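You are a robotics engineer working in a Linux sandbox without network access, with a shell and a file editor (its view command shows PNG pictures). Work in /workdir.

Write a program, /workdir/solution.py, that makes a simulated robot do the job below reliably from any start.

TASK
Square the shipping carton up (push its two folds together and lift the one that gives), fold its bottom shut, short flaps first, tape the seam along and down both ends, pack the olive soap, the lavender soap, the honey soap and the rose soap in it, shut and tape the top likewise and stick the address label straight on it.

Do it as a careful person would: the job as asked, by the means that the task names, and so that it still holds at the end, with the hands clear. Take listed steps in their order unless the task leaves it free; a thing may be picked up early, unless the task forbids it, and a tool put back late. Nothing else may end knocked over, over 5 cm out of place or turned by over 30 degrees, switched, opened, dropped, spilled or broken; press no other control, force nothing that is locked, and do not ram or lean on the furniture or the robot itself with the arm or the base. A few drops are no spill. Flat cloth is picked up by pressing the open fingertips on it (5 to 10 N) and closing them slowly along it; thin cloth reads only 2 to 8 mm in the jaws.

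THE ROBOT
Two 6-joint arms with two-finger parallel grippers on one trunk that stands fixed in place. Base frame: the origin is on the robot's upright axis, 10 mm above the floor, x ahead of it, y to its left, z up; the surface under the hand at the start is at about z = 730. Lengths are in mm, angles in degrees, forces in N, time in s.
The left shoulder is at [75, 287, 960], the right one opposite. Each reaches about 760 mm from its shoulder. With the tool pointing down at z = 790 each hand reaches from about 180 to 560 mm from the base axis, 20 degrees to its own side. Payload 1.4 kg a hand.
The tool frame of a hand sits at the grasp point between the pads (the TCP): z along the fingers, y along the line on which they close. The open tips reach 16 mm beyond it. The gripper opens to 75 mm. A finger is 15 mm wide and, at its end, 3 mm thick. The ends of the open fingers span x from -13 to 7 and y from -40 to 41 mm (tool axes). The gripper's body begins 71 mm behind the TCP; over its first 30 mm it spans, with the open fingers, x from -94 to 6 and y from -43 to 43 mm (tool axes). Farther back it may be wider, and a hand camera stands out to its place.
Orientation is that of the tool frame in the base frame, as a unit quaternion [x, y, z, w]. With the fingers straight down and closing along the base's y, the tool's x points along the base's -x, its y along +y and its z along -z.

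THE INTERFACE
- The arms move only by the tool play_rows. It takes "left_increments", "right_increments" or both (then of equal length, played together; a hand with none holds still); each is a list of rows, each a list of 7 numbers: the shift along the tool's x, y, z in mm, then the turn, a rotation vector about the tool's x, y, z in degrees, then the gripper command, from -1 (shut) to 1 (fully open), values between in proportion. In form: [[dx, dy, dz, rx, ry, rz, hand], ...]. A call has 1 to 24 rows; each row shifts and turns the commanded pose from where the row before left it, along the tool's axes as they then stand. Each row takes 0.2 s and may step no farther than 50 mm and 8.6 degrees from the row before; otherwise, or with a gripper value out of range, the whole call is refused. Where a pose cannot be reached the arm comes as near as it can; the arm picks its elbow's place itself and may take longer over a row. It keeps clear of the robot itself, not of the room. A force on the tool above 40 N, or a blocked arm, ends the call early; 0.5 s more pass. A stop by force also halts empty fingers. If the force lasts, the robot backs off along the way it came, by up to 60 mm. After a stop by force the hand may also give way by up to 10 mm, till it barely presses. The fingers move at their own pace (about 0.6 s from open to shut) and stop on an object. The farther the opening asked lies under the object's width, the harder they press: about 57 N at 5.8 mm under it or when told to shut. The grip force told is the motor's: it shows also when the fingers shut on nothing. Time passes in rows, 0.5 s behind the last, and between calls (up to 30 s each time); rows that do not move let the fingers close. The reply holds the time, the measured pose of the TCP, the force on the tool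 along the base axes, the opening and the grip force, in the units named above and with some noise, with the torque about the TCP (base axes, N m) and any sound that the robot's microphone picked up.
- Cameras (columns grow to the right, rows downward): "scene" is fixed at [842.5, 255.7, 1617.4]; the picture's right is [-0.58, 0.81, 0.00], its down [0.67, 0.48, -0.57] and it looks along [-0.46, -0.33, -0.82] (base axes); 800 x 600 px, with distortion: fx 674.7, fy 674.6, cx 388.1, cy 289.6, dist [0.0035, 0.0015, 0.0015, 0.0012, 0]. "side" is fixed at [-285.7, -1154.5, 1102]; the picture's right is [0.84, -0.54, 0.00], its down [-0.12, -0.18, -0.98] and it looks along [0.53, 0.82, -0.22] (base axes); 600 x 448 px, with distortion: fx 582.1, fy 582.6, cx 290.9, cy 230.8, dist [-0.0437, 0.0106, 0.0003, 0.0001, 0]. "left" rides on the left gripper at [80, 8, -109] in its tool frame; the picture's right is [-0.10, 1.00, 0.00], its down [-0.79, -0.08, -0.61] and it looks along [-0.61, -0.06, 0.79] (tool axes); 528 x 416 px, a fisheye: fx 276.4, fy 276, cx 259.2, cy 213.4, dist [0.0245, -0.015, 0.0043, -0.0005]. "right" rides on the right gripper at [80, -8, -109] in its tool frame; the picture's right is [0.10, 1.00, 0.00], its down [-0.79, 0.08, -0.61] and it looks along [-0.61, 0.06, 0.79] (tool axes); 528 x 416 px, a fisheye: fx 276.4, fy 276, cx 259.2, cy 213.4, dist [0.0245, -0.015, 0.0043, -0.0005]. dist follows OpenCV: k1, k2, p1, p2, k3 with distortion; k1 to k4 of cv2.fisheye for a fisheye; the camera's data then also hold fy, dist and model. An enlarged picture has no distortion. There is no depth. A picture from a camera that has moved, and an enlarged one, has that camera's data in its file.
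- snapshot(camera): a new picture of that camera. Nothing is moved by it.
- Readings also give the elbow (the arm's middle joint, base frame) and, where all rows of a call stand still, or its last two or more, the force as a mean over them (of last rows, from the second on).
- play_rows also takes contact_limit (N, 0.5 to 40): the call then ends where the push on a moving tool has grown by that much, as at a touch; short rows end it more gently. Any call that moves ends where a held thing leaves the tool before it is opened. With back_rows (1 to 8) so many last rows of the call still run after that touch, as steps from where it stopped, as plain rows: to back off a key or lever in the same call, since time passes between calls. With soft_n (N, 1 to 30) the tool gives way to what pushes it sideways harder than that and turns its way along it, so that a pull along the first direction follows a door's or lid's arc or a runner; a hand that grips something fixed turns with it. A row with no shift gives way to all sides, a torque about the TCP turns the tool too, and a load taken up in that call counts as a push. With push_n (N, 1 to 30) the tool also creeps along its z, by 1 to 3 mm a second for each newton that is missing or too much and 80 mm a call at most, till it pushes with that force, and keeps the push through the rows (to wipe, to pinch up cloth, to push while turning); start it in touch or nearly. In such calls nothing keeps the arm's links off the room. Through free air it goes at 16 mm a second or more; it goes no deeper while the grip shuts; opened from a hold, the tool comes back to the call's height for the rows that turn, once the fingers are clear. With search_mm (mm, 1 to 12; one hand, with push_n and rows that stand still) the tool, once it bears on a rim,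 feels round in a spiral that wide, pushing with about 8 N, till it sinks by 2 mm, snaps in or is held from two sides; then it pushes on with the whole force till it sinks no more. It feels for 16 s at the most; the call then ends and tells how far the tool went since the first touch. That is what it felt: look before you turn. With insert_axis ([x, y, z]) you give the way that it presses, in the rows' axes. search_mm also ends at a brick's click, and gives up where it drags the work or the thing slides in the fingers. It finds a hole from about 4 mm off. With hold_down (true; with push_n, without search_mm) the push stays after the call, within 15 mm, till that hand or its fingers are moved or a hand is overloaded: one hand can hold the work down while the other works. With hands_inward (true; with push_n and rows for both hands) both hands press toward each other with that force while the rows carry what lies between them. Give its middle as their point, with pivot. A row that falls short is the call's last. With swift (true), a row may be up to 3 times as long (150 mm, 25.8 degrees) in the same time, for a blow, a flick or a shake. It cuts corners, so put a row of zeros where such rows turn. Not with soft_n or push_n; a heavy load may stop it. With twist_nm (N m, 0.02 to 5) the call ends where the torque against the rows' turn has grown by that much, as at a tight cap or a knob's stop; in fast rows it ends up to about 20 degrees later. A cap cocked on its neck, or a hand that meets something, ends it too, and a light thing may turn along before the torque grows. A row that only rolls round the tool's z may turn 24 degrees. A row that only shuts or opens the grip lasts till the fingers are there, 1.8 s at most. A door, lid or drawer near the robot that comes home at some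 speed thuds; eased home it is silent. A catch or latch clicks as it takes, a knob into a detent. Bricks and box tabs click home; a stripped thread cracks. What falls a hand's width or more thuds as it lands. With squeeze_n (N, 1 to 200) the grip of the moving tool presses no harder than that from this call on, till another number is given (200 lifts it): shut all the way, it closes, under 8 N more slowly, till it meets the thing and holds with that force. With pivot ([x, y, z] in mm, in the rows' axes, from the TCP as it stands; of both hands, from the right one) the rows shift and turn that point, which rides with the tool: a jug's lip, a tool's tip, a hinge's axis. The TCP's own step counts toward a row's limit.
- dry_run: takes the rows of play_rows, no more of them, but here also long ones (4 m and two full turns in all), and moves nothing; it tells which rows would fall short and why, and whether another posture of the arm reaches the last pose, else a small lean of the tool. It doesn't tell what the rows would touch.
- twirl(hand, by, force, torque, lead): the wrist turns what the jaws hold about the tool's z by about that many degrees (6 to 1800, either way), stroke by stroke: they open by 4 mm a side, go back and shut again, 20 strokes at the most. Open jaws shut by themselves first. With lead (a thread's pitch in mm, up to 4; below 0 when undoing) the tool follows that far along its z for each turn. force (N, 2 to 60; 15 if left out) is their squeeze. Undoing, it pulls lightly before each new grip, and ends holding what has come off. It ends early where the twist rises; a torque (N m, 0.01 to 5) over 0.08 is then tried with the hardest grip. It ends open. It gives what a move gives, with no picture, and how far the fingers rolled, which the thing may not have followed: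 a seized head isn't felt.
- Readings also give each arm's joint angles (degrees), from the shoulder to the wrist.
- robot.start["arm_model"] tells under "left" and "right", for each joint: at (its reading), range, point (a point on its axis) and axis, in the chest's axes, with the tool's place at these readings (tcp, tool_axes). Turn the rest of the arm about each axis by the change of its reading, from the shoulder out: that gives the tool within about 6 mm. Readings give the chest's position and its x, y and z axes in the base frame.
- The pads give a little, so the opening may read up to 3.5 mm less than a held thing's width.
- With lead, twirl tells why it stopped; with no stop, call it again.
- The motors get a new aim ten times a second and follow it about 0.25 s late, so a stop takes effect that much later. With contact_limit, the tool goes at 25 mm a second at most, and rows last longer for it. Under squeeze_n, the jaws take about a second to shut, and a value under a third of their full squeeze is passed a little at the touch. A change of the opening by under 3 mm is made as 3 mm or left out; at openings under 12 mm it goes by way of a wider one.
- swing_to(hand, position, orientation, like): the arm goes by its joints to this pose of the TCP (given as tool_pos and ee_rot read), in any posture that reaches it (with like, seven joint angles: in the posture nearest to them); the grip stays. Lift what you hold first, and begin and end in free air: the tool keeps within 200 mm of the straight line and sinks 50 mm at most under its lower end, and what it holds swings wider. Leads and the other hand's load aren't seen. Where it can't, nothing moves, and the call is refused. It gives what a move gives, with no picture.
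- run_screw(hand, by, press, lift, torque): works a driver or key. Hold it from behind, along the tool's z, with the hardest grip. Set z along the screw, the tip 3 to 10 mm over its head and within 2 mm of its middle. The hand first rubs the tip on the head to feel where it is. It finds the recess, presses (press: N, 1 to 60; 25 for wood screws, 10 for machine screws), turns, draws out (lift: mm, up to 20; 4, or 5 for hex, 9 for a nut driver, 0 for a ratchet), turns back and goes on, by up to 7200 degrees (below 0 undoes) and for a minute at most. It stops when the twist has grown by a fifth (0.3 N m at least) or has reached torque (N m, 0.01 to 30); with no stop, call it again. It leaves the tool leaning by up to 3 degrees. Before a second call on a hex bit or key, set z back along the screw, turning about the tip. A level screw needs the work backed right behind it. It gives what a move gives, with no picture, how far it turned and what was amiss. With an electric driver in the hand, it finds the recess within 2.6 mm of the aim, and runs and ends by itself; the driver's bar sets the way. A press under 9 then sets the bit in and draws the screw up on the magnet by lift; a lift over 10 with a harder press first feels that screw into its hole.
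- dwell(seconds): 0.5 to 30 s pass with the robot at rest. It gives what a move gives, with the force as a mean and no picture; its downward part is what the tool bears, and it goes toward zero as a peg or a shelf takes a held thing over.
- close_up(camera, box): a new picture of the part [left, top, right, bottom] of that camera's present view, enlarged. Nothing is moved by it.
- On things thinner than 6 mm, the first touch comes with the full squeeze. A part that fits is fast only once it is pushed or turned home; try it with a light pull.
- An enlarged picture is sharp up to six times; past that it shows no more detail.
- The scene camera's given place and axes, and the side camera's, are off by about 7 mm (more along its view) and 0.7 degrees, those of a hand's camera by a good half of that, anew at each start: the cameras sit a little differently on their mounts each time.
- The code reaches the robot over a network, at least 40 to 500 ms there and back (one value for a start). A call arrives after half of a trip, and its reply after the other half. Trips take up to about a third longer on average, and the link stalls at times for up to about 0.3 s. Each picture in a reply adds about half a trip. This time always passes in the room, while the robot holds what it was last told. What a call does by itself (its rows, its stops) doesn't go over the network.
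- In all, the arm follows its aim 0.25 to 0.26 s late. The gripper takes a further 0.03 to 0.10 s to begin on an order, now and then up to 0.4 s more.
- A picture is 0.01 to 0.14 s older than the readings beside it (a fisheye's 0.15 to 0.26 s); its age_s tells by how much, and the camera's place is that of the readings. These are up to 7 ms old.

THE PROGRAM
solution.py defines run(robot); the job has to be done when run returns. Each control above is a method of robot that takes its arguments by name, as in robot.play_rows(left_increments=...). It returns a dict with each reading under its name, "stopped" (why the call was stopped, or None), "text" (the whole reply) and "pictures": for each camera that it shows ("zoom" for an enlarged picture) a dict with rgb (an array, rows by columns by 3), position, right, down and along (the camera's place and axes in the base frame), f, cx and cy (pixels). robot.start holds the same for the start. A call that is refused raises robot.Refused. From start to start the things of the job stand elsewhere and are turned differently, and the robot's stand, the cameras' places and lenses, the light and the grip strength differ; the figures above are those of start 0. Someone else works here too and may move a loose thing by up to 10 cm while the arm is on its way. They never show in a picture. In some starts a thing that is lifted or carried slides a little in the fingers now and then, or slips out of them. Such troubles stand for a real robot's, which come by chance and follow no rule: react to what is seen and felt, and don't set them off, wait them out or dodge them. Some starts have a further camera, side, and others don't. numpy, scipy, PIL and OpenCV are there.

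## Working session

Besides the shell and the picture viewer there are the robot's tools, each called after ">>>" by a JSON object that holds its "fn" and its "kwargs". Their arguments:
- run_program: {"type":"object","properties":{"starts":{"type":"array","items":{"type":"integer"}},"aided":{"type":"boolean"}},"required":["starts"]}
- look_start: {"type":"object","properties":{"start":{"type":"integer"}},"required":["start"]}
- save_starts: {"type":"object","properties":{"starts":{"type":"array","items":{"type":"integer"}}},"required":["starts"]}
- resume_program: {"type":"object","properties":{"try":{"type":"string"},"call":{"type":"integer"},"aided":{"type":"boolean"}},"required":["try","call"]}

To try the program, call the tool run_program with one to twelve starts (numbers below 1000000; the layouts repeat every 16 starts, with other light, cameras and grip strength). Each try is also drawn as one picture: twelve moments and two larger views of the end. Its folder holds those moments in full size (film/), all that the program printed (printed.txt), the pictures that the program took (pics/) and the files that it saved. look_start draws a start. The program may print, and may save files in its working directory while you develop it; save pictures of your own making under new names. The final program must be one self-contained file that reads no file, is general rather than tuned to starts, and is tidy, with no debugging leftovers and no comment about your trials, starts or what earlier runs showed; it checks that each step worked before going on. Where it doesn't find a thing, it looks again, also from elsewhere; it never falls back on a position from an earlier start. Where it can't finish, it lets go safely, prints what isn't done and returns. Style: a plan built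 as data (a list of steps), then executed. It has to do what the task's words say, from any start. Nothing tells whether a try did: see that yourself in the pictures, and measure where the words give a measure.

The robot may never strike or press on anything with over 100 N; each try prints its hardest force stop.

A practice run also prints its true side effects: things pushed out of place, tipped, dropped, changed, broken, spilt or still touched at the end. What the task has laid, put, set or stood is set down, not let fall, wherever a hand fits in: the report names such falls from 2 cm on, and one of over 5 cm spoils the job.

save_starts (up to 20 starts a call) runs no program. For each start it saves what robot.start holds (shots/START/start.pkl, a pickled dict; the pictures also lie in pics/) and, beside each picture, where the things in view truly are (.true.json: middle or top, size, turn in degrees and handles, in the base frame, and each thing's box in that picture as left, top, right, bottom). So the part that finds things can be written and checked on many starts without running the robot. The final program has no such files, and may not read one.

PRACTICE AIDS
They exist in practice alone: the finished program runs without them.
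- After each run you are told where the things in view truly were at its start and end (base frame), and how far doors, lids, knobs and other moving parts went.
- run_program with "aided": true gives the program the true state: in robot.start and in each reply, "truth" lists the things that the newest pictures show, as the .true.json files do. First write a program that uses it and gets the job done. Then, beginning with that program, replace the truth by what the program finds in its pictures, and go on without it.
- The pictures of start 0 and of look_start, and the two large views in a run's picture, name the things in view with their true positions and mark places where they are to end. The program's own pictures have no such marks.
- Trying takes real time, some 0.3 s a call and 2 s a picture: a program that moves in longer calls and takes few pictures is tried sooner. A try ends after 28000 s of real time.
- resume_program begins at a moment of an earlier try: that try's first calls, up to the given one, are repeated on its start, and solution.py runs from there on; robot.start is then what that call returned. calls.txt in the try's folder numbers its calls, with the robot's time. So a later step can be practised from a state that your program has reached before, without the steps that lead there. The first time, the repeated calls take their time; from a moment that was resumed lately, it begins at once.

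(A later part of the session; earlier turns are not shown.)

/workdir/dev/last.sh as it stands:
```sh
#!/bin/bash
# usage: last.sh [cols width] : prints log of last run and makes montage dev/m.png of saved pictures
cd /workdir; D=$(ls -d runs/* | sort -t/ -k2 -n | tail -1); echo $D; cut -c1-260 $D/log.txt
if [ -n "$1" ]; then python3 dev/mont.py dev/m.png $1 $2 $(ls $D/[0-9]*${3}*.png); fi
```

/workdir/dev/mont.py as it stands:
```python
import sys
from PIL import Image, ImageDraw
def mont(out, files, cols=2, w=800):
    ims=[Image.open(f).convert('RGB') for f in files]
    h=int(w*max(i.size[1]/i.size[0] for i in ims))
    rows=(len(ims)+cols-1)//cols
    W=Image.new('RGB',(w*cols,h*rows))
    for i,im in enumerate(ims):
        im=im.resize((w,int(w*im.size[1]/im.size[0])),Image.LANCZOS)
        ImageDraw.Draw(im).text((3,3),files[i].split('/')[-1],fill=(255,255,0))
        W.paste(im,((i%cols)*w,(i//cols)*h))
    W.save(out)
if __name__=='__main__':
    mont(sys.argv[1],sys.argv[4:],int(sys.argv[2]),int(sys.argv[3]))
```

```bash
cd /workdir && dev/last.sh 3 560
```

```text
runs/057_start11
[-65.2  27.2 121.4 -33.6  24.9 -84.3] [10.3 49.9 81.6 53.7 34.5 63.8]
['-65,28,120,-33,25,-85', '-65,31,122,-18,27,-82', '-63,31,123,-20,25,-81', '-60,31,123,-25,21,-82', '-57,31,124,-29,17,-85', '-54,33,125,-32,12,-89']
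left hand would fall short: row 1, 2 (row 1: the arm would meet the robot's body; short by 24.0 mm and 5.0 degrees; another posture of the arm reaches the last pose)
[533] a |l 318,-173,912 e-3,2,3 1d F1,-1,1 M5,3,-4 w0.0 |r 449,-98,827 e2,4,8 2d F0,0,8 M-23,-11,4 w0.0
['-65,28,120,-33,25,-85', '-65,31,122,-18,27,-82', '-63,31,123,-20,25,-81', '-60,31,123,-25,21,-82', '-57,31,124,-29,17,-85', '-54,33,125,-32,12,-89']
left hand would fall short: row 1, 2 (row 1: the arm would meet the robot's body; short by 24.0 mm and 5.0 degrees; another posture of the arm reaches the last pose)
```

View /workdir/dev/m.png

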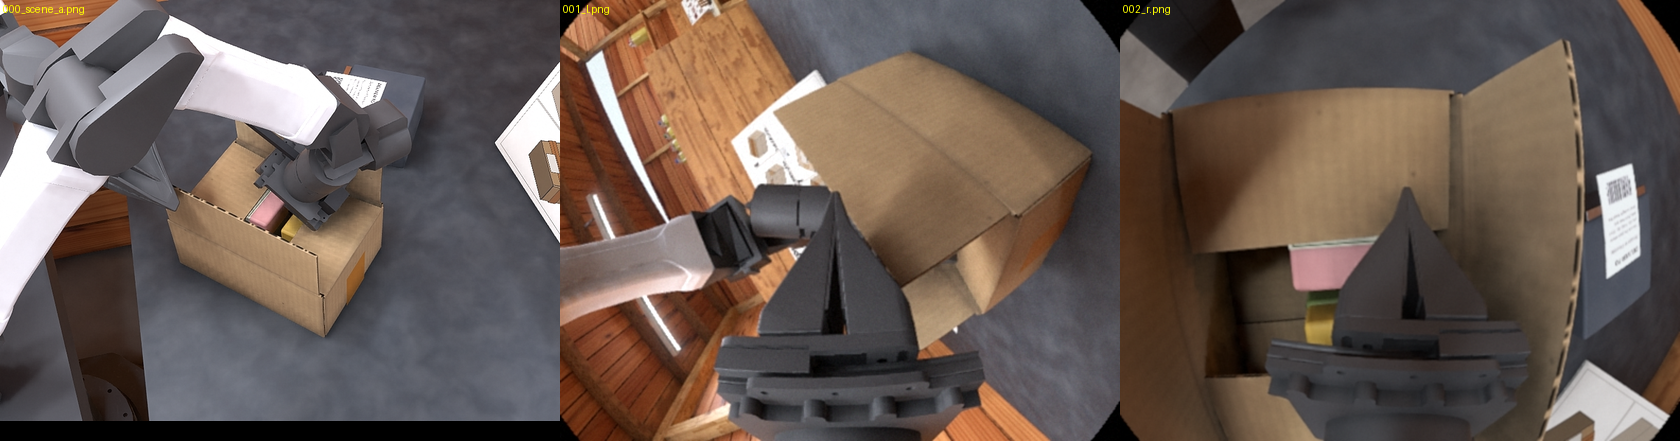

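```bash
cd /workdir && wc -l src/*.py dev/*.py && cat src/ab_room.py
```

```text
   205 src/a_kin.py
   159 src/ab_room.py
   247 src/b_rig.py
   210 src/c_cal.py
   248 src/d_see.py
   109 src/dd_things.py
    99 src/de_carton.py
   144 src/e_job.py
   182 src/eb_square.py
   161 src/f_flaps.py
   214 src/g_tape.py
    95 src/h_turn.py
   141 src/i_soap.py
    14 src/j_label.py
   171 src/k_site.py
    29 src/z_plan.py
    71 dev/ba.py
    23 dev/ba2.py
    29 dev/ba3.py
    26 dev/ba4.py
    28 dev/ba5.py
    36 dev/ba6.py
    57 dev/base.py
    37 dev/design.py
    11 dev/ed.py
     1 dev/exp.py
    39 dev/exp1.py
    23 dev/exp2.py
    23 dev/exp_close.py
    10 dev/exp_dry.py
    14 dev/exp_long.py
    30 dev/f.py
    34 dev/fake.py
     0 dev/fake_more.py
    19 dev/help.py
    10 dev/k.py
  2428 dev/lib.py
    15 dev/map.py
    14 dev/mont.py
    24 dev/scenes.py
    50 dev/stand.py
    10 dev/t.py
    27 dev/t1.py
    20 dev/t2.py
    20 dev/t3.py
    27 dev/t4.py
    23 dev/t5.py
     6 dev/t6.py
     8 dev/t7.py
    59 dev/u.py
  5680 total


# ---------------------------------------------------------------- keeping clear

class Trouble(Exception):
    """A step did not come out as it should."""


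def check(fact, otherwise):
    if not fact:
        raise Trouble(otherwise)


def block(place, low, high):
    """A solid box, given by two opposite corners in the axes of a pose."""
    low, high = vec(*low), vec(*high)
    return inv(place @ pose((low + high) / 2)), np.abs(high - low) / 2


BEAM = block(np.eye(4), (-100, -440, 700), (148, 440, 900))
NO_LOAD = np.zeros((0, 4))
FINGER = np.array([(6, 3, 16), (-6, 3, 16), (6, 6, 0), (-19, 6, 0), (6, 12, -16), (-14, 12, -16), (-34, 12, -16),
                   (7, 20, -33), (-20, 20, -33), (-52, 20, -33), (8, 28, -50), (-18, 28, -50), (-44, 28, -50),
                   (-72, 26, -44), (-94, 28, -52)], float)  # x, thickness, z
FINGERS = np.array([(x, s * y, z, 0) for x, thickness, z in FINGER for y in (0, thickness) for s in (-1, 1)])
PALM = np.array([(x, y, z, 0) for x in (-94, -68, -42, -16, 9) for y in (-43, 43) for z in (-68, -87)]
                + [(-44, 0, z, 30) for z in (-105, -135, -170)] + [(x, 0, -123, 9) for x in (5, 25, 45, 65)]
                + [(-78, 0, -90, 18), (-5, 0, -75, 14), (86, 0, -121, 22)], float)  # balls: x, y, z, radius
ARM = [(1, (0, 0, 90, 40)), (1, (0, 0, 180, 40)), (2, (0, 0, 0, 55)), (2, (-60, 0, 40, 40)), (2, (-60, 0, 95, 35)),
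       (2, (-60, 0, 145, 35)), (2, (-60, 0, 195, 35)), (3, (0, 30, 0, 38)), (3, (0, -30, 0, 38)),
       (3, (-62, 0, 74, 40)), (3, (-62, 0, 50, 38))]  # joint, ball
FIST = np.array([(0, 0, 0, 25), (-20, 0, -35, 42), (-20, 0, -70, 50), (-65, 0, -70, 50), (-44, 0, -120, 35),
                 (-44, 0, -165, 35), (35, 0, -123, 15), (86, 0, -121, 22)], float)
ATTITUDES = np.array([rotv(Z * way) @ rotv(Y * -tilt) @ rotv(Z * (roll - way)) @ down()
                      for tilt in range(12, 76, 8) for way in range(0, 360, 15) for roll in range(0, 360, 15)])


def fingertips(normal, slope=15):
    """Poses that touch a plane through the origin with the very tips of the shut fingers."""
    own = np.vstack([FINGERS, PALM])
    heights = normal @ ATTITUDES @ (own[:, :3] - TIP).T - own[:, 3]
    lowest = heights[:, :8].min(1)
    rise = (heights[:, 8:] - lowest[:, None]) / np.linalg.norm(own[8:, :3] - TIP, axis=1)
    return np.array([touching(-lowest[k] * normal, ATTITUDES[k]) for k in np.flatnonzero(rise.min(1) > sn(slope))])


def placed(side, q, own):
    """Centres and radii of the arm's balls and of those that ride with the tool, at one or many postures."""
    frames = chain(side, q)
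    tool = own[..., :3] @ np.swapaxes(frames[6][..., :3, :3], -1, -2) + frames[6][..., None, :3, 3]
    arm = np.stack([frames[j][..., :3, :3] @ ball[:3] + frames[j][..., :3, 3] for j, ball in ARM], axis=-2)
    return np.concatenate([tool, arm], axis=-2), np.r_[own.reshape(-1, *own.shape[-2:])[0, :, 3], [ball[3] for _, ball in ARM]]


def bulk(side, q, load=NO_LOAD):
    return placed(side, q, np.vstack([FIST, load]))


def sweep(side, poses, load=NO_LOAD):
    centres, radii = bulk(side, inverse(side, np.array(poses))[0], load)
    return centres.reshape(-1, 3), np.tile(radii, len(centres))


def hidden(eyes, points, balls):
    """Whether a ball lies between each eye and each point."""
    line = points - eyes[..., None, :]
    off = balls[0] - eyes[..., None, :]
    length = (line**2).sum(-1)[..., None]
    both = line @ np.swapaxes(off, -1, -2)
    s = np.clip(both / length, 0, 1)
    return ((off**2).sum(-1)[..., None, :] - 2 * s * both + s * s * length < balls[1]**2).any(-1)


def distance(points, solids):
    """How far points lie outside the nearest of the solids (negative: inside)."""
    least = np.full(np.shape(points)[:-1], 999.0)
    for inside, half in solids:
        d = np.abs(apply(inside, points)) - half
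        least = np.minimum(least, np.linalg.norm(np.maximum(d, 0), axis=-1) + np.minimum(d.max(-1), 0))
    return least


def lattice(low, high, gap=45):
    return np.array(list(product(*(np.linspace(a, b, 2 + int((b - a) / gap)) for a, b in zip(low, high)))))


def carried(poses, points):
    """Points given in the axes of a pose, at each of many poses."""
    poses = np.asarray(poses)
    return np.asarray(points, float) @ np.swapaxes(poses[..., :3, :3], -1, -2) + poses[..., None, :3, 3]


class Room:
    """The obstacles round one arm."""

    def __init__(self, table, solids, other=None):
        self.table, self.solids, self.other = table, solids, other

    def clearance(self, side, q, opening=0.0, load=NO_LOAD):
        own = np.vstack([FINGERS, PALM, load])
        spread = np.zeros(own.shape)
        spread[:len(FINGERS), 1] = np.resize((-0.5, 0.5), len(FINGERS))
        points, radii = placed(side, q, own + np.multiply.outer(opening, spread))
        least = (distance(points, self.solids) - radii).min(-1)
        # The table's height is known better than the rest, and the fingertips may touch it.
        least = np.minimum(least, 3 * (points[..., 16:, 2] - radii[16:] - self.table).min(-1))
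        if self.other is not None:
            points, radii = bulk(side, q, load)
            gaps = np.linalg.norm(points[..., None, :] - self.other[0], axis=-1) - self.other[1] - radii[:, None]
            least = np.minimum(least, gaps.min((-1, -2)))
        return least

    def ease(self, side, paths, opening=0.0, load=NO_LOAD):
        """A mark for each path, from its least clearance and joint margin; one over zero can be gone."""
        q, margin = inverse(side, np.asarray(paths))
        marks = 1.5 * margin.min(-1)
        fit = marks > 0
        if fit.any():
            both = np.stack([marks[fit], self.clearance(side, q[fit], opening, load).min(-1)])
            marks[fit] = np.minimum(both, 18).min(0) + 0.1 * np.minimum(both, 30).min(0) + 0.02 * np.minimum(both, 50).sum(0)
        return marks

    def choose(self, side, paths, what, opening=0.0, load=NO_LOAD, dislike=0.0, judged=slice(None)):
        """The easiest of some paths, judged by all or some of their poses."""
        paths = np.asarray(paths)
        marks = self.ease(side, paths[:, judged], opening, load)
        if marks.max() < 1:
            raise Trouble(f"the {side} hand has no clear way to {what}")
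        return paths[np.where(marks < 1, -999, marks - dislike).argmax()]

    def route(self, side, start, end, opening, load):
        """Poses to go through by the joints, from one pose to another."""
        ends = [start, end]
        near = [shift(0, 0, up) @ T @ shift(0, 0, -back) for T in ends for up, back in
                ((0, 60), (0, 130), (70, 0), (150, 0), (240, 0), (100, 80))]
        near += [pose(70 * level(way) + 80 * Z) @ T for T in ends for way in range(0, 360, 90)]
        q, margin = inverse(side, np.array(ends + near))
        high = [(a, *rest) for a in (q[0, 0], q[1, 0], 0) for rest in ((-5, 85, 55, 0, 0), (-25, 115, 45, 0, 0))]
        raised = [np.clip(a - lift, JOINT_LOW + 5, JOINT_HIGH - 5) for a in q[:2]
                  for lift in (vec(0, 15, 0, 0, 0, 0), vec(0, 35, 0, 0, 0, 0))]
        nodes = np.vstack([q[:2], q[2:][margin[2:] > 5], high, raised])
        wanted = min(25, self.clearance(side, q[:2], opening, load).min() - 1)
        costs = np.abs((nodes[:, None] - nodes) * (1.5, 1.5, 1, 1, 1, 1)).max(-1) + 8
        least = np.full(costs.shape, np.nan)
        while True:
            before = dijkstra(costs, indices=0, return_predecessors=True)[1]
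            way = [1]
            while way[0] != 0:
                way.insert(0, before[way[0]])
            untried = [(a, b) for a, b in zip(way, way[1:]) if np.isnan(least[a, b])]
            if not untried:
                break
            for a, b in untried:
                steps = np.linspace(nodes[a], nodes[b], int(costs[a, b] / 2))
                least[a, b] = self.clearance(side, steps, opening, load).min()
                costs[a, b] += 20 * max(0, wanted - least[a, b]) + 1000 * (least[a, b] < min(wanted, 2) - 3)
        if least[way[:-1], way[1:]].min() < min(wanted, 2) - 3:
            raise Trouble(f"the {side} hand finds no clear way")
        return forward(side, nodes[way[1:]])
```

```bash
cd /workdir && cat src/f_flaps.py
```

```text
# ---------------------------------------------------------------- folding the flaps

RAMP = ((0, 0, 7.5), (12, 0, 7), (26, 2, 5.5), (40, 6, 4.5), (55, 11, 4), (68, 15, 4))  # flap angle, hand's turn, force


def ramp_ways(k, places):
    """Ways to fold a flap by its top edge under a sloping side of the shut fingers, and the forces that it takes.

    The push is so steep that the light carton stays put. The ways are given from the middle of the carton's rim."""
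    flap, end = CREASES[k], 90 if k % 2 else 118
    fingers = FINGERS[:28, :3] @ np.swapaxes(ATTITUDES, 1, 2)
    tips = fingers[np.arange(len(fingers)), (fingers[:, :8] @ vec(sn(25), 0, -cs(25))).argmax(1)]
    behind = fingers[:, 8:] - tips[:, None]
    slopes = np.degrees(np.arctan2(behind[..., 2], behind[..., 0]))
    paths = []
    for i in np.flatnonzero(np.abs(slopes.min(1) - 27) < 4):
        ramp = behind[i, slopes[i].argmin()]
        ramp = 17 * ramp / math.hypot(ramp[0], ramp[2])
        path = [pose(rotv(Y * a) @ (-4, 0, 75), rotv(Y * flatter)) @ pose(-tips[i] - ramp, ATTITUDES[i])
                for a, flatter, _ in RAMP]
        path += [pose(rotv(Y * a) @ (-4, -ramp[1], 57), rotv(Y * flatter)) @ pose(-tips[i], ATTITUDES[i])
                 for a, flatter in np.linspace((80, 15), (end, 0), 3)]
        paths += [flap @ shift(0, place, 0) @ np.array(path) for place in places]
    stages = [(force, 14) for *_, force in RAMP] + [(5, 90 - a) for a in np.linspace(80, end, 3)]
    return np.array(paths), np.array([flap[:3, :3] @ rotv(Y * -slant) @ -Z * force * (1.4 if k % 2 else 1) for force, slant in stages])


def wedge_ways():
    """Ways to hold both short flaps down, one with the fingertips and one with the heel of the fingers."""
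    poses = []
    for roll, skew in product(range(-12, 25, 6), range(-24, 17, 8)):
        R = rotv(Z * skew) @ rotv(X * roll) @ rotv(Y * 33) @ down()
        tip, heel = R @ (-6, 0, 16), R @ (-94, 0, -52)
        poses += [pose(vec(0, y, -2) - (*(tip + heel)[:2] / 2, heel[2]), R) for y in range(15, 41, 5)]
    return np.stack([shift(0, 0, 90) @ poses, poses], 1)


RAMP_WAYS = [ramp_ways(k, places) for k, places in enumerate(((0,), (20, 40), (-15, 0), (70, 85)))]
RAMP_SIDES = ("right", "right", "right", "left")
WEDGE_WAYS = wedge_ways()


def ramp_way(rig, box, rim, k, without=(), other=None):
    flaps = carton_solids(box, rim, (0, 0, 0, 0))[1:]
    body, end = block(box, (-114, -79, 0), (114, 79, rim - 25)), block(box, (60, -79, 0), (114, 79, rim - 4))
    near = (flaps[1:], [body], [*flaps[1::2], end], [flaps[1], body])[k]
    paths = box @ shift(0, 0, rim) @ RAMP_WAYS[k][0]
    return Room(rig.table, rig.solids("carton", *without) + near, other).choose(
        RAMP_SIDES[k], paths, "a flap", judged=(0, 2, 4) if k == 3 else (0, 2, 4, 6, 8), dislike=8 * paths[:, 0, 2, 2])


def wedge_way(rig, box, rim, without=()):
    beside = carton_solids(box, rim, (90, -8, 90, 45))[2::2]
    return Room(rig.table, rig.solids("carton", *without) + beside).choose(
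        "right", box @ shift(0, 0, rim) @ WEDGE_WAYS, "the short flaps", dislike=8 * WEDGE_WAYS[:, 0, 2, 2])


class Ramp:
    """One hand's way over one flap, from where that flap stands."""

    def __init__(self, job, k):
        self.rig, self.side = job.rig, RAMP_SIDES[k]
        self.path = ramp_way(job.rig, job.box, job.rim, k, other=job.rig.room(self.side).other)
        self.forces = RAMP_WAYS[k][1] @ job.box[:3, :3].T
        self.done = int(np.argmin([abs(angle + 4 - job.flaps[k]) for angle, *_ in RAMP]))
        outward = 75 * sn(min(0, job.flaps[k] + 4)) * flap_frame(job.box, k, job.rim)[:3, 0]
        self.path[0, :3, 3] += outward
        job.rig[self.side].opening = 0
        job.rig.travel(self.side, shift(0, 0, 40) @ self.path[self.done])
        job.rig.move({self.side: shift(0, 0, 8) @ self.path[self.done]}, speed=60)

    def go(self, until=9):
        part = slice(self.done, until)
        self.rig.move({self.side: self.path[part]}, speed=40, push={self.side: (self.forces[part], TIP)})
        self.done = until


def tow_way(job, start, end, rim, flaps=(0, 0, 0, 0), shear=90, without=()):
    """A hand and its way that take the open carton by a long flap from one place to another."""
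    ways = list(product((1, 3), (1, -1), (0, -35, 35), range(-45, 46, 15)))
    grasps = np.array([flap_frame(HERE, k, rim, shear) @ turn(Y, flaps[k]) @ touching(vec(-2, place, 48), rotv(X * tilt) @ axes(-Z, way * X))
                       for k, way, place, tilt in ways])
    stops = np.array([shift(0, 0, 55) @ start] + [blend(start, end, s) for s in np.linspace(0, 1, 4)] + [shift(0, 0, 55) @ end])
    solids = carton_solids(HERE, rim, flaps, shear)
    cramped = distance(carried(grasps, FINGERS[:, :3]), solids[1::2]).min(1) < 12
    cramped |= (distance(carried(grasps, PALM[:, :3]), solids) - PALM[:, 3]).min(1) < 10
    side, k = job.either_hand(stops @ grasps[~cramped, None], "a flap", 46, np.abs(ways)[~cramped, 2:].sum(1) / 15, without)
    return side, stops @ grasps[~cramped][k]


def tow_box(job, site):
    """Take the open carton to a site: through the air while it is empty, since the table's drag would skew it."""
    rig, site = job.rig, job.sites[site]
    for allowed in (1, 1.3, 2):
        gap, angle = apart(job.box, site)
        if gap < 12 * allowed and angle < 3.5 * allowed:
            return
        side, path = tow_way(job, job.box, site, job.rim, job.flaps, job.shear)
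        job.approach({side: path}, 46)
        rig.move({side: path[1]}, speed=80)
        rig.grip({side: 0})
        check(rig[side].width > 1, "the flap is not in the fingers")
        rig.move({side: shift(0, 0, 3 if job.packed else 24) @ path[1:-1]}, speed=80, spin=30)
        DEV(job, 'towed', [side])
        if job.packed:
            rig.move({side: path[-2] @ inv(rig[side].pose) @ path[-2]}, speed=50)  # makes up for the arm's lag
        rig.move({side: path[-2]}, speed=50)
        rig.grip({side: 36})
        rig.move({side: path[-1]})
        job.box = site
        job.see_carton([side])
    check(apart(job.box, site)[0] < 25, "the carton does not follow the hand")


def fold_short(job, k):
    rig, enough = job.rig, 58 if job.rim == RIM_BOTTOM_UP else 45  # the soaps stop the top flaps early
    if job.flaps[k] > enough:
        return
    job.free("left")
    ramp = Ramp(job, k)
    if job.packed:
        ramp.path[-1] = blend(*ramp.path[-2:], 0.5)
    ramp.go()
    rig.rest(2.0)
    DEV(job, 'short', 'right')
    rig.move({"right": shift(0, 0, 70) @ rig["right"].goal})
    job.flaps[k] = enough + 15
    job.see_carton(["right"], [k], lambda: job.flaps[k] <= enough)
    check(job.flaps[k] > enough, "a short flap has not taken its fold")


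def fold_long(job):
    rig = job.rig
    if min(job.flaps[1::2]) > 40:
        return
    if job.flaps[3] < 35:
        wedge = wedge_way(rig, job.box, job.rim)
        job.approach({"right": wedge}, 0)
        rig.move({"right": wedge[1]}, speed=60, push={"right": (-6 * Z, (-50, 0, -18))})
        DEV(job, "wedge")
        near = Ramp(job, 3)
        near.go(5)
        DEV(job, "near55")
        rig.move({"right": wedge[0]}, speed=80)
        rig.move({"right": shift(0, -120, 0) @ wedge[0]})
    else:
        job.free("right")
        near = Ramp(job, 3)
    near.go()
    job.flaps = [90, job.flaps[1], 90, 90]
    job.see_carton(["right"])
    Ramp(job, 1).go()
    DEV(job, "both")
    rig.rest(1.5)
    rig.move({side: shift(0, 0, 80) @ rig[side].goal for side in SIDES}, speed=80)
    job.note_box(flaps=(88, 53, 88, 53))
    job.free("right")
    job.see_carton(["left"], [1, 3], lambda: min(job.flaps[1::2]) <= 40)
    check(min(job.flaps[1::2]) > 40, "a long flap has not taken its fold")
```

```bash
cd /workdir && cat src/b_rig.py
```

```text
# ---------------------------------------------------------------- the robot

FELL_SHORT = r"(left|right) hand out of reach.*?row (\d+).*?short by ([\d.]+) mm and ([\d.]+) degrees"


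def camera_pose(picture):
    R = np.column_stack([picture["right"], picture["down"], picture["along"]])
    return pose(picture["position"], Rotation.from_matrix(R).as_matrix())


class View:
    """A picture together with the place and lens of its camera."""

    def __init__(self, picture, place):
        self.rgb = np.ascontiguousarray(picture["rgb"])
        self.place = place
        self.focal = vec(picture["f"], picture.get("fy", picture["f"]))
        self.centre = vec(picture["cx"], picture["cy"])
        self.fisheye = picture.get("model") == "fisheye"
        self.dist = picture.get("dist")

    def stretch(self, t):
        k = self.dist
        return 1 + t**2 * (k[0] + t**2 * (k[1] + t**2 * (k[2] + t**2 * k[3])))

    def project(self, points):
        p = apply(inv(self.place), points)
        if self.fisheye:
            r = np.maximum(np.hypot(p[..., 0], p[..., 1]), 1e-9)
            t = np.minimum(np.arctan2(r, p[..., 2]), 1.7)
            scale = t * self.stretch(t) / r
        else:
            scale = 1 / np.maximum(p[..., 2], 1.0)
        return p[..., :2] * scale[..., None] * self.focal + self.centre

    def own_rays(self, pixels):
        a = (np.asarray(pixels, float) - self.centre) / self.focal
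        r = np.maximum(np.linalg.norm(a, axis=-1, keepdims=True), 1e-9)
        t = np.arctan(r)
        if self.fisheye:
            for _ in range(8):
                t = r / self.stretch(t)
        return np.concatenate([a / r * np.sin(t), np.cos(t)], axis=-1)

    def rays(self, pixels):
        return self.own_rays(pixels) @ self.place[:3, :3].T

    def on_level(self, pixels, z):
        d = self.rays(pixels)
        return self.place[:3, 3] + d * (z - self.place[2, 3]) / np.minimum(d[..., 2:], -1e-3)

    def sample(self, points, image=None):
        """Colours (or another layer's values) seen at a 2-D array of points; zero outside the picture."""
        uv = self.project(points).astype(np.float32)
        return cv2.remap(self.rgb if image is None else image, uv[..., 0], uv[..., 1], cv2.INTER_LINEAR)


class Hand:
    """One arm: what it was last told, and how its true pose differs from the motors' readings."""

    def __init__(self, side, reading):
        self.side = side
        ZERO_ERRORS[side] = np.zeros(6)
        self.mount = None
        self.mount_error = self.base_error = np.eye(4)
        self.note(reading)
        self.aim, self.astray = self.read, False
        self.pressing_at = None
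        self.opening = self.width
        self.release()

    def take(self, name, held, weight, middle, balls):
        """Note a thing in the fingers: its pose in the tool's axes, and its weight, middle and bulk in its own."""
        self.holds, self.held = name, held
        self.burden = (weight * Z, apply(held, middle))
        self.load = np.c_[apply(held, balls[:, :3]), balls[:, 3]]

    def release(self):
        self.take(None, np.eye(4), 0, TIP, NO_LOAD)

    def note(self, reading):
        side = self.side
        self.joints = joints_read(side, reading)
        self.read = forward(side, self.joints)
        self.read[:3, 3] = reading[side + "_tool_pos"]
        self.force = vec(*reading.get(side + "_mean force", reading[side + "_wrist_force"]))
        self.moment = vec(*reading[side + "_moment"])
        self.width = reading[side + "_gripper_width"]

    def row(self, A, B):
        step = inv(A) @ B
        return [float(v) for v in (*step[:3, 3], *logr(step[:3, :3]), np.clip(self.opening / 37.5 - 1, -1, 1))]

    def to_true(self, T):
        q = inverse(self.side, T)[0]
        return self.base_error @ forward(self.side, q + ZERO_ERRORS[self.side] + sag(self.side, q))

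    def to_read(self, T):
        q = inverse(self.side, inv(self.base_error) @ T)[0] - ZERO_ERRORS[self.side]
        return forward(self.side, np.clip(q - sag(self.side, q), JOINT_LOW - 1, JOINT_HIGH + 1))

    @property
    def pose(self):
        return self.to_true(self.read)

    @property
    def goal(self):
        return self.to_true(self.aim) if self.pressing_at is None else self.pressing_at


class Rig:
    """Moves the hands through true poses, round what is known to stand on the table, and takes pictures."""

    def __init__(self, robot):
        self.robot = robot
        self.hands = {side: Hand(side, robot.start) for side in SIDES}
        self.reply = robot.start
        self.table = 740.0
        self.things = {}

    def __getitem__(self, side):
        return self.hands[side]

    def note(self, reply):
        self.reply = reply
        for hand in self.hands.values():
            hand.note(reply)

    def solids(self, *without):
        return [BEAM] + [solid for name, own in self.things.items() if name not in without for solid in own]

    def room(self, side, *without, more=()):
        """What one hand has to keep clear of: the table, the things on it and the other arm."""
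        other = self[OTHER[side]]
        return Room(self.table, self.solids(*without) + list(more), bulk(other.side, other.joints, other.load))

    def move(self, paths, speed=150.0, spin=40.0, push=None, **options):
        """Take each hand through its poses (mm and degrees a second), exerting the forces in push on the way.

        Tells whether it ended at a touch that was asked for; any other stop is a trouble."""
        hands, ahead = [self[side] for side in paths], []
        for hand in hands:
            path = np.reshape(paths[hand.side], (-1, 4, 4))
            hand.pressing_at = path[-1]
            forces, at = (push or {}).get(hand.side, (np.zeros(3), TIP))
            ahead.append([hand.to_read(lean(hand.side, T, [(F, at), hand.burden]))
                          for T, F in zip(path, np.broadcast_to(forces, (len(path), 3)))])
        ahead = [[own[min(k, len(own) - 1)] for own in ahead] for k in range(max(map(len, ahead)))]
        stuck = 0
        while ahead:
            aims = [[hand.aim for hand in hands]]
            for target in ahead:
                legs = list(zip(aims[-1], target))
                spans = np.array([apart(*leg) for leg in legs]) / (0.2 * min(speed, 240), 0.2 * min(spin, 42))
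                n = max(1, math.ceil(spans.max() - 1e-6))
                aims += [[blend(*leg, (i + 1) / n) for leg in legs] for i in range(n)]
            done, short = self.play(hands, aims[:25], options)
            if self.reply["stopped"]:
                check("contact_limit" in options, self.reply["stopped"])
                return True
            ahead = aims[done + 1:]
            if short:
                ahead, stuck = ahead[2:] or ahead[-1:], stuck + 1
                check(stuck < 7, "an arm cannot follow its way")
        return False

    def play(self, hands, aims, options):
        """One call. Tells how many rows were played, and whether the last of them fell short."""
        parts = list(zip(*aims))
        rows = {hand.side + "_increments": [hand.row(A, B) for A, B in zip(part, part[1:])] for hand, part in zip(hands, parts)}
        self.note(self.robot.play_rows(**rows, **options))
        short = {side: rest for side, *rest in re.findall(FELL_SHORT, self.reply["text"])}
        done = max((int(row) for row, *_ in short.values()), default=len(aims) - 1)
        for hand, part in zip(hands, parts):
            hand.aim = part[done]
            if self.reply["stopped"]:
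                hand.aim = self.nearest(part, hand.read) if "contact_limit" in options else hand.read
                hand.pressing_at = None
            elif hand.side in short:
                missing = vec(*short[hand.side][1:]).sum() / (sum(apart(part[done - 1], part[done])) + 1e-6)
                hand.aim, hand.astray = blend(part[done], part[done - 1], min(missing, 1)), True
        return done, bool(short)

    @staticmethod
    def nearest(part, T):
        between = [blend(A, B, s) for A, B in zip(part, part[1:]) for s in np.linspace(0, 1, 12)]
        return min(between, key=lambda A: sum(apart(A, T)))

    def swing(self, goals, **options):
        """Go through the poses by the joints."""
        stages = {side: inverse(side, np.array([self[side].goal, *np.reshape(T, (-1, 4, 4))]))[0]
                  for side, T in goals.items()}
        paths = {side: [] for side in goals}
        for k in range(min(map(len, stages.values())) - 1):
            n, worst = 1, 1.0
            while worst >= 1:
                n = math.ceil(n * worst)
                legs = {side: forward(side, np.linspace(q[k], q[k + 1], n + 1)) for side, q in stages.items()}
                worst = max((vec(*apart(A, B)) / (45, 8)).max() for leg in legs.values() for A, B in zip(leg, leg[1:]))
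            for side, leg in legs.items():
                paths[side] += list(leg[1:])
        return self.move(paths, **{"speed": 240, "spin": 42, **options})

    def travel(self, side, T, *without):
        """Go to a pose in free air by a way that is clear."""
        hand = self[side]
        self.swing({side: self.room(side, *without).route(side, hand.goal, T, max(hand.opening, hand.width), hand.load)})
        if hand.astray:
            check(apart(hand.pose, T)[0] < 40, f"the {side} hand has not got where it should")
            hand.astray = False
            self.note(self.robot.swing_to(hand=side, position=hand.aim[:3, 3].tolist(), like=joints_told(side, hand.joints),
                                          orientation=Rotation.from_matrix(hand.aim[:3, :3]).as_quat().tolist()))

    def feel_table(self, side, T):
        """Lower a hand that is over a pose in which it should just touch; tells how much higher it does."""
        hand = self[side]
        for _ in range(4):
            touched = self.move({side: shift(0, 0, -14) @ T}, speed=20, contact_limit=4)
            if not touched or hand.pose[2, 3] < T[2, 3] + 6:
                break
        return hand.pose[2, 3] - T[2, 3]

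    def ease_off(self, *sides):
        self.move({side: self[side].goal for side in sides}, speed=80)

    def grip(self, openings, squeeze=200):
        for side, opening in openings.items():
            self[side].opening = opening
        rows = {side + "_increments": [self[side].row(np.eye(4), np.eye(4))] * 2 for side in openings}
        self.note(self.robot.play_rows(**rows, squeeze_n=squeeze))

    def rest(self, seconds=0.5):
        self.note(self.robot.dwell(seconds=seconds))

    def look(self, side, box=None):
        if box is None:
            picture = self.robot.snapshot(camera=side)["pictures"][side]
        else:
            picture = self.robot.close_up(camera=side, box=[int(v) for v in box])["pictures"]["zoom"]
        hand = self[side]
        read = camera_pose(picture) @ inv(hand.mount)
        view = View(picture, hand.to_true(read) @ hand.mount @ hand.mount_error)
        view.side, view.read = side, read
        view.arms = {own.side: (own.joints, own.width, own.load) for own in self.hands.values()}
        return view
```

```bash
cd /workdir && cat src/a_kin.py
```

```text
import math
import re
from contextlib import suppress
from itertools import product

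import numpy as np
import cv2
from scipy.spatial.transform import Rotation
from scipy.optimize import least_squares
from scipy.sparse.csgraph import dijkstra

X, Y, Z = np.eye(3)
SIDES = ("left", "right")
OTHER = {"left": "right", "right": "left"}


def vec(*a):
    return np.array(a, float)


def unit(v):
    v = np.asarray(v, float)
    return v / np.linalg.norm(v)


def rotv(v):
    """Rotation matrix of a rotation vector in degrees."""
    return cv2.Rodrigues(np.radians(np.asarray(v, float)))[0]


def logr(R):
    return Rotation.from_matrix(R).as_rotvec(degrees=True)


def pose(p=(0, 0, 0), R=None):
    T = np.eye(4)
    T[:3, 3] = p
    if R is not None:
        T[:3, :3] = R
    return T


def shift(x=0.0, y=0.0, z=0.0):
    return pose((x, y, z))


def turn(axis, angle, about=(0, 0, 0)):
    R = rotv(np.asarray(axis, float) * angle)
    return pose(about - R @ np.asarray(about, float), R)


def inv(T):
    return pose(-T[:3, :3].T @ T[:3, 3], T[:3, :3].T)


def apply(T, p):
    return np.asarray(p, float) @ T[:3, :3].T + T[:3, 3]


def axes(z, y):
    """Tool axes with the fingers along z that close as nearly as can be along y."""
    z = unit(z)
    x = unit(np.cross(y, z))
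    return np.column_stack([x, np.cross(z, x), z])


def blend(A, B, s):
    R = A[:3, :3] @ rotv(s * logr(A[:3, :3].T @ B[:3, :3]))
    return pose(A[:3, 3] + s * (B[:3, 3] - A[:3, 3]), R)


def apart(A, B):
    """Distance and angle between two poses."""
    return np.linalg.norm(A[:3, 3] - B[:3, 3]), np.linalg.norm(logr(A[:3, :3].T @ B[:3, :3]))


def wrap(a, period=360.0):
    return (a + period / 2) % period - period / 2


def heading(v):
    return math.degrees(math.atan2(v[1], v[0]))


def sn(angle):
    return math.sin(math.radians(angle))


def cs(angle):
    return math.cos(math.radians(angle))


def level(angle):
    return vec(cs(angle), sn(angle), 0)


def down(yaw=0.0):
    return axes(-Z, level(yaw + 90))


TIP = (0, 0, 16)


def touching(p, R, own=TIP):
    """The tool pose with these axes that has one of the tool's own points at p."""
    return pose(p - R @ vec(*own), R)


ARM_BASE = {"left": vec(60, 300, 960), "right": vec(60, -300, 960)}
LINKS = np.array([[20, 0, 0], [0, 0, 264], [-60, 0, 245], [0, 0, 74], [0, 0, 0], [44, 0, 166.3]], float)
JOINT_AXES = np.array([Z, Y, Y, Y, -X, Z])
JOINT_LOW = vec(-148, -88, 2, -88, -88, -118)
JOINT_HIGH = vec(148, 118, 175, 88, 88, 118)
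ZERO_ERRORS = {side: np.zeros(6) for side in SIDES}  # true less read joint angles; the calibration fills them in


def from_base(side, poses):
    return np.linalg.norm((poses[..., :3, 3] - ARM_BASE[side])[..., :2], axis=-1)


def joints_read(side, reading):
    q = reading[side + "_joint angles"]
    s = 1 if side == "right" else -1
    return vec(s * q[0], q[1], q[3], q[4], s * (90 - q[5]), s * q[6])


def joints_told(side, q):
    s = 1 if side == "right" else -1
    return [float(v) for v in (s * q[0], q[1], 0, q[2], q[3], 90 - s * q[4], s * q[5])]


def hinge(axis, angles):
    """Rotation matrices about one axis, for an array of angles in degrees."""
    a = np.radians(angles)[..., None, None]
    K = np.array([[0, -axis[2], axis[1]], [axis[2], 0, -axis[0]], [-axis[1], axis[0], 0]])
    return np.eye(3) + np.sin(a) * K + (1 - np.cos(a)) * (K @ K)


def chain(side, q):
    """Frames at the six joints (after their turn) and at the tool, for one or many sets of joint angles."""
    q = np.asarray(q, float)
    frames = np.tile(np.eye(4), (7, *q.shape[:-1], 1, 1))
    p, R = ARM_BASE[side], np.eye(3)
    for j in range(7):
        if j < 6:
            R = R @ hinge(JOINT_AXES[j], q[..., j])
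        frames[j, ..., :3, :3], frames[j, ..., :3, 3] = R, p
        p = p + R @ LINKS[min(j, 5)]
    return frames


def forward(side, q):
    return chain(side, q)[6]


def inverse(side, T):
    """Joint angles for one or many tool poses, and how far they stay inside their ranges (negative: out of reach)."""
    R = T[..., :3, :3]
    w = T[..., :3, 3] - R @ LINKS[5] - ARM_BASE[side]
    q1 = np.degrees(np.arctan2(w[..., 1], w[..., 0]))
    R = hinge(Z, -q1) @ R
    q5 = np.degrees(np.arcsin(np.clip(R[..., 1, 2], -1, 1)))
    pitch = (np.arctan2(R[..., 0, 2], R[..., 2, 2]) + 0.5) % (2 * np.pi) - 0.5
    r = np.hypot(w[..., 0], w[..., 1]) - 20 - 74 * np.sin(pitch)
    h = w[..., 2] - 74 * np.cos(pitch)
    d, a, b = np.hypot(r, h), 264.0, math.hypot(245, 60)
    bend = np.arccos(np.clip((d * d - a * a - b * b) / (2 * a * b), -1, 1))
    q2 = np.degrees(np.arctan2(r, h) - np.arctan2(b * np.sin(bend), a + b * np.cos(bend)))
    q3 = np.degrees(bend + math.atan2(60, 245))
    pitch = np.degrees(pitch)
    R = hinge(X, q5) @ hinge(Y, -pitch) @ R
    q = np.stack([q1, q2, q3, pitch - q2 - q3, q5, np.degrees(np.arctan2(R[..., 1, 0], R[..., 0, 0]))], axis=-1)
    read = q - ZERO_ERRORS[side]
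    return q, np.minimum(np.minimum(read - JOINT_LOW, JOINT_HIGH - read).min(-1), (a + b - d - 8) / 2)


LINK_MASS = vec(0.15, 1.47, 0.98, 0.47, 0.40, 0.75)
LINK_MIDDLE = np.array([[10, 0, 0], [0, 0, 132], [-54, 0, 122], [0, 0, 55], [-35, 0, 3], [0, 0, 75]], float)
JOINT_GIVE = vec(0, 0.03, 0.04, 0.28, 0.42, 0)
JOINT_PLAY = vec(0, 0, 0, 0.07, 0.07, 0)


def sag(side, q):
    """Degrees by which the joints yield to the arm's weight, unseen by the motors."""
    frames = chain(side, q)
    middles = np.array([apply(T, m) for T, m in zip(frames, LINK_MIDDLE)])
    torque = np.zeros(6)
    for j in range(6):
        arm = LINK_MASS[j:] @ (middles[j:] - frames[j][:3, 3])
        torque[j] = 9.81e-3 * vec(-arm[1], arm[0], 0) @ frames[j][:3, :3] @ JOINT_AXES[j]
    return JOINT_GIVE * torque + JOINT_PLAY * np.tanh(torque / 0.03)


JOINT_STIFFNESS = vec(260, 200, 280, 8.5, 9, 8)


def lean(side, T, loads):
    """The pose to ask for so that the soft joints leave the tool at T, exerting forces at points of its own."""
    q = inverse(side, T)[0]
    frames = chain(side, q)[:6]
    turning = np.einsum("jab,jb->ja", frames[:, :3, :3], JOINT_AXES)
    torque = sum(np.cross(turning, apply(T, at) - frames[:, :3, 3]) @ force for force, at in loads) / 1000
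    q = q + np.degrees(torque / JOINT_STIFFNESS)
    q[4] = np.clip(q[4], -89, 89)
    return forward(side, q)
```

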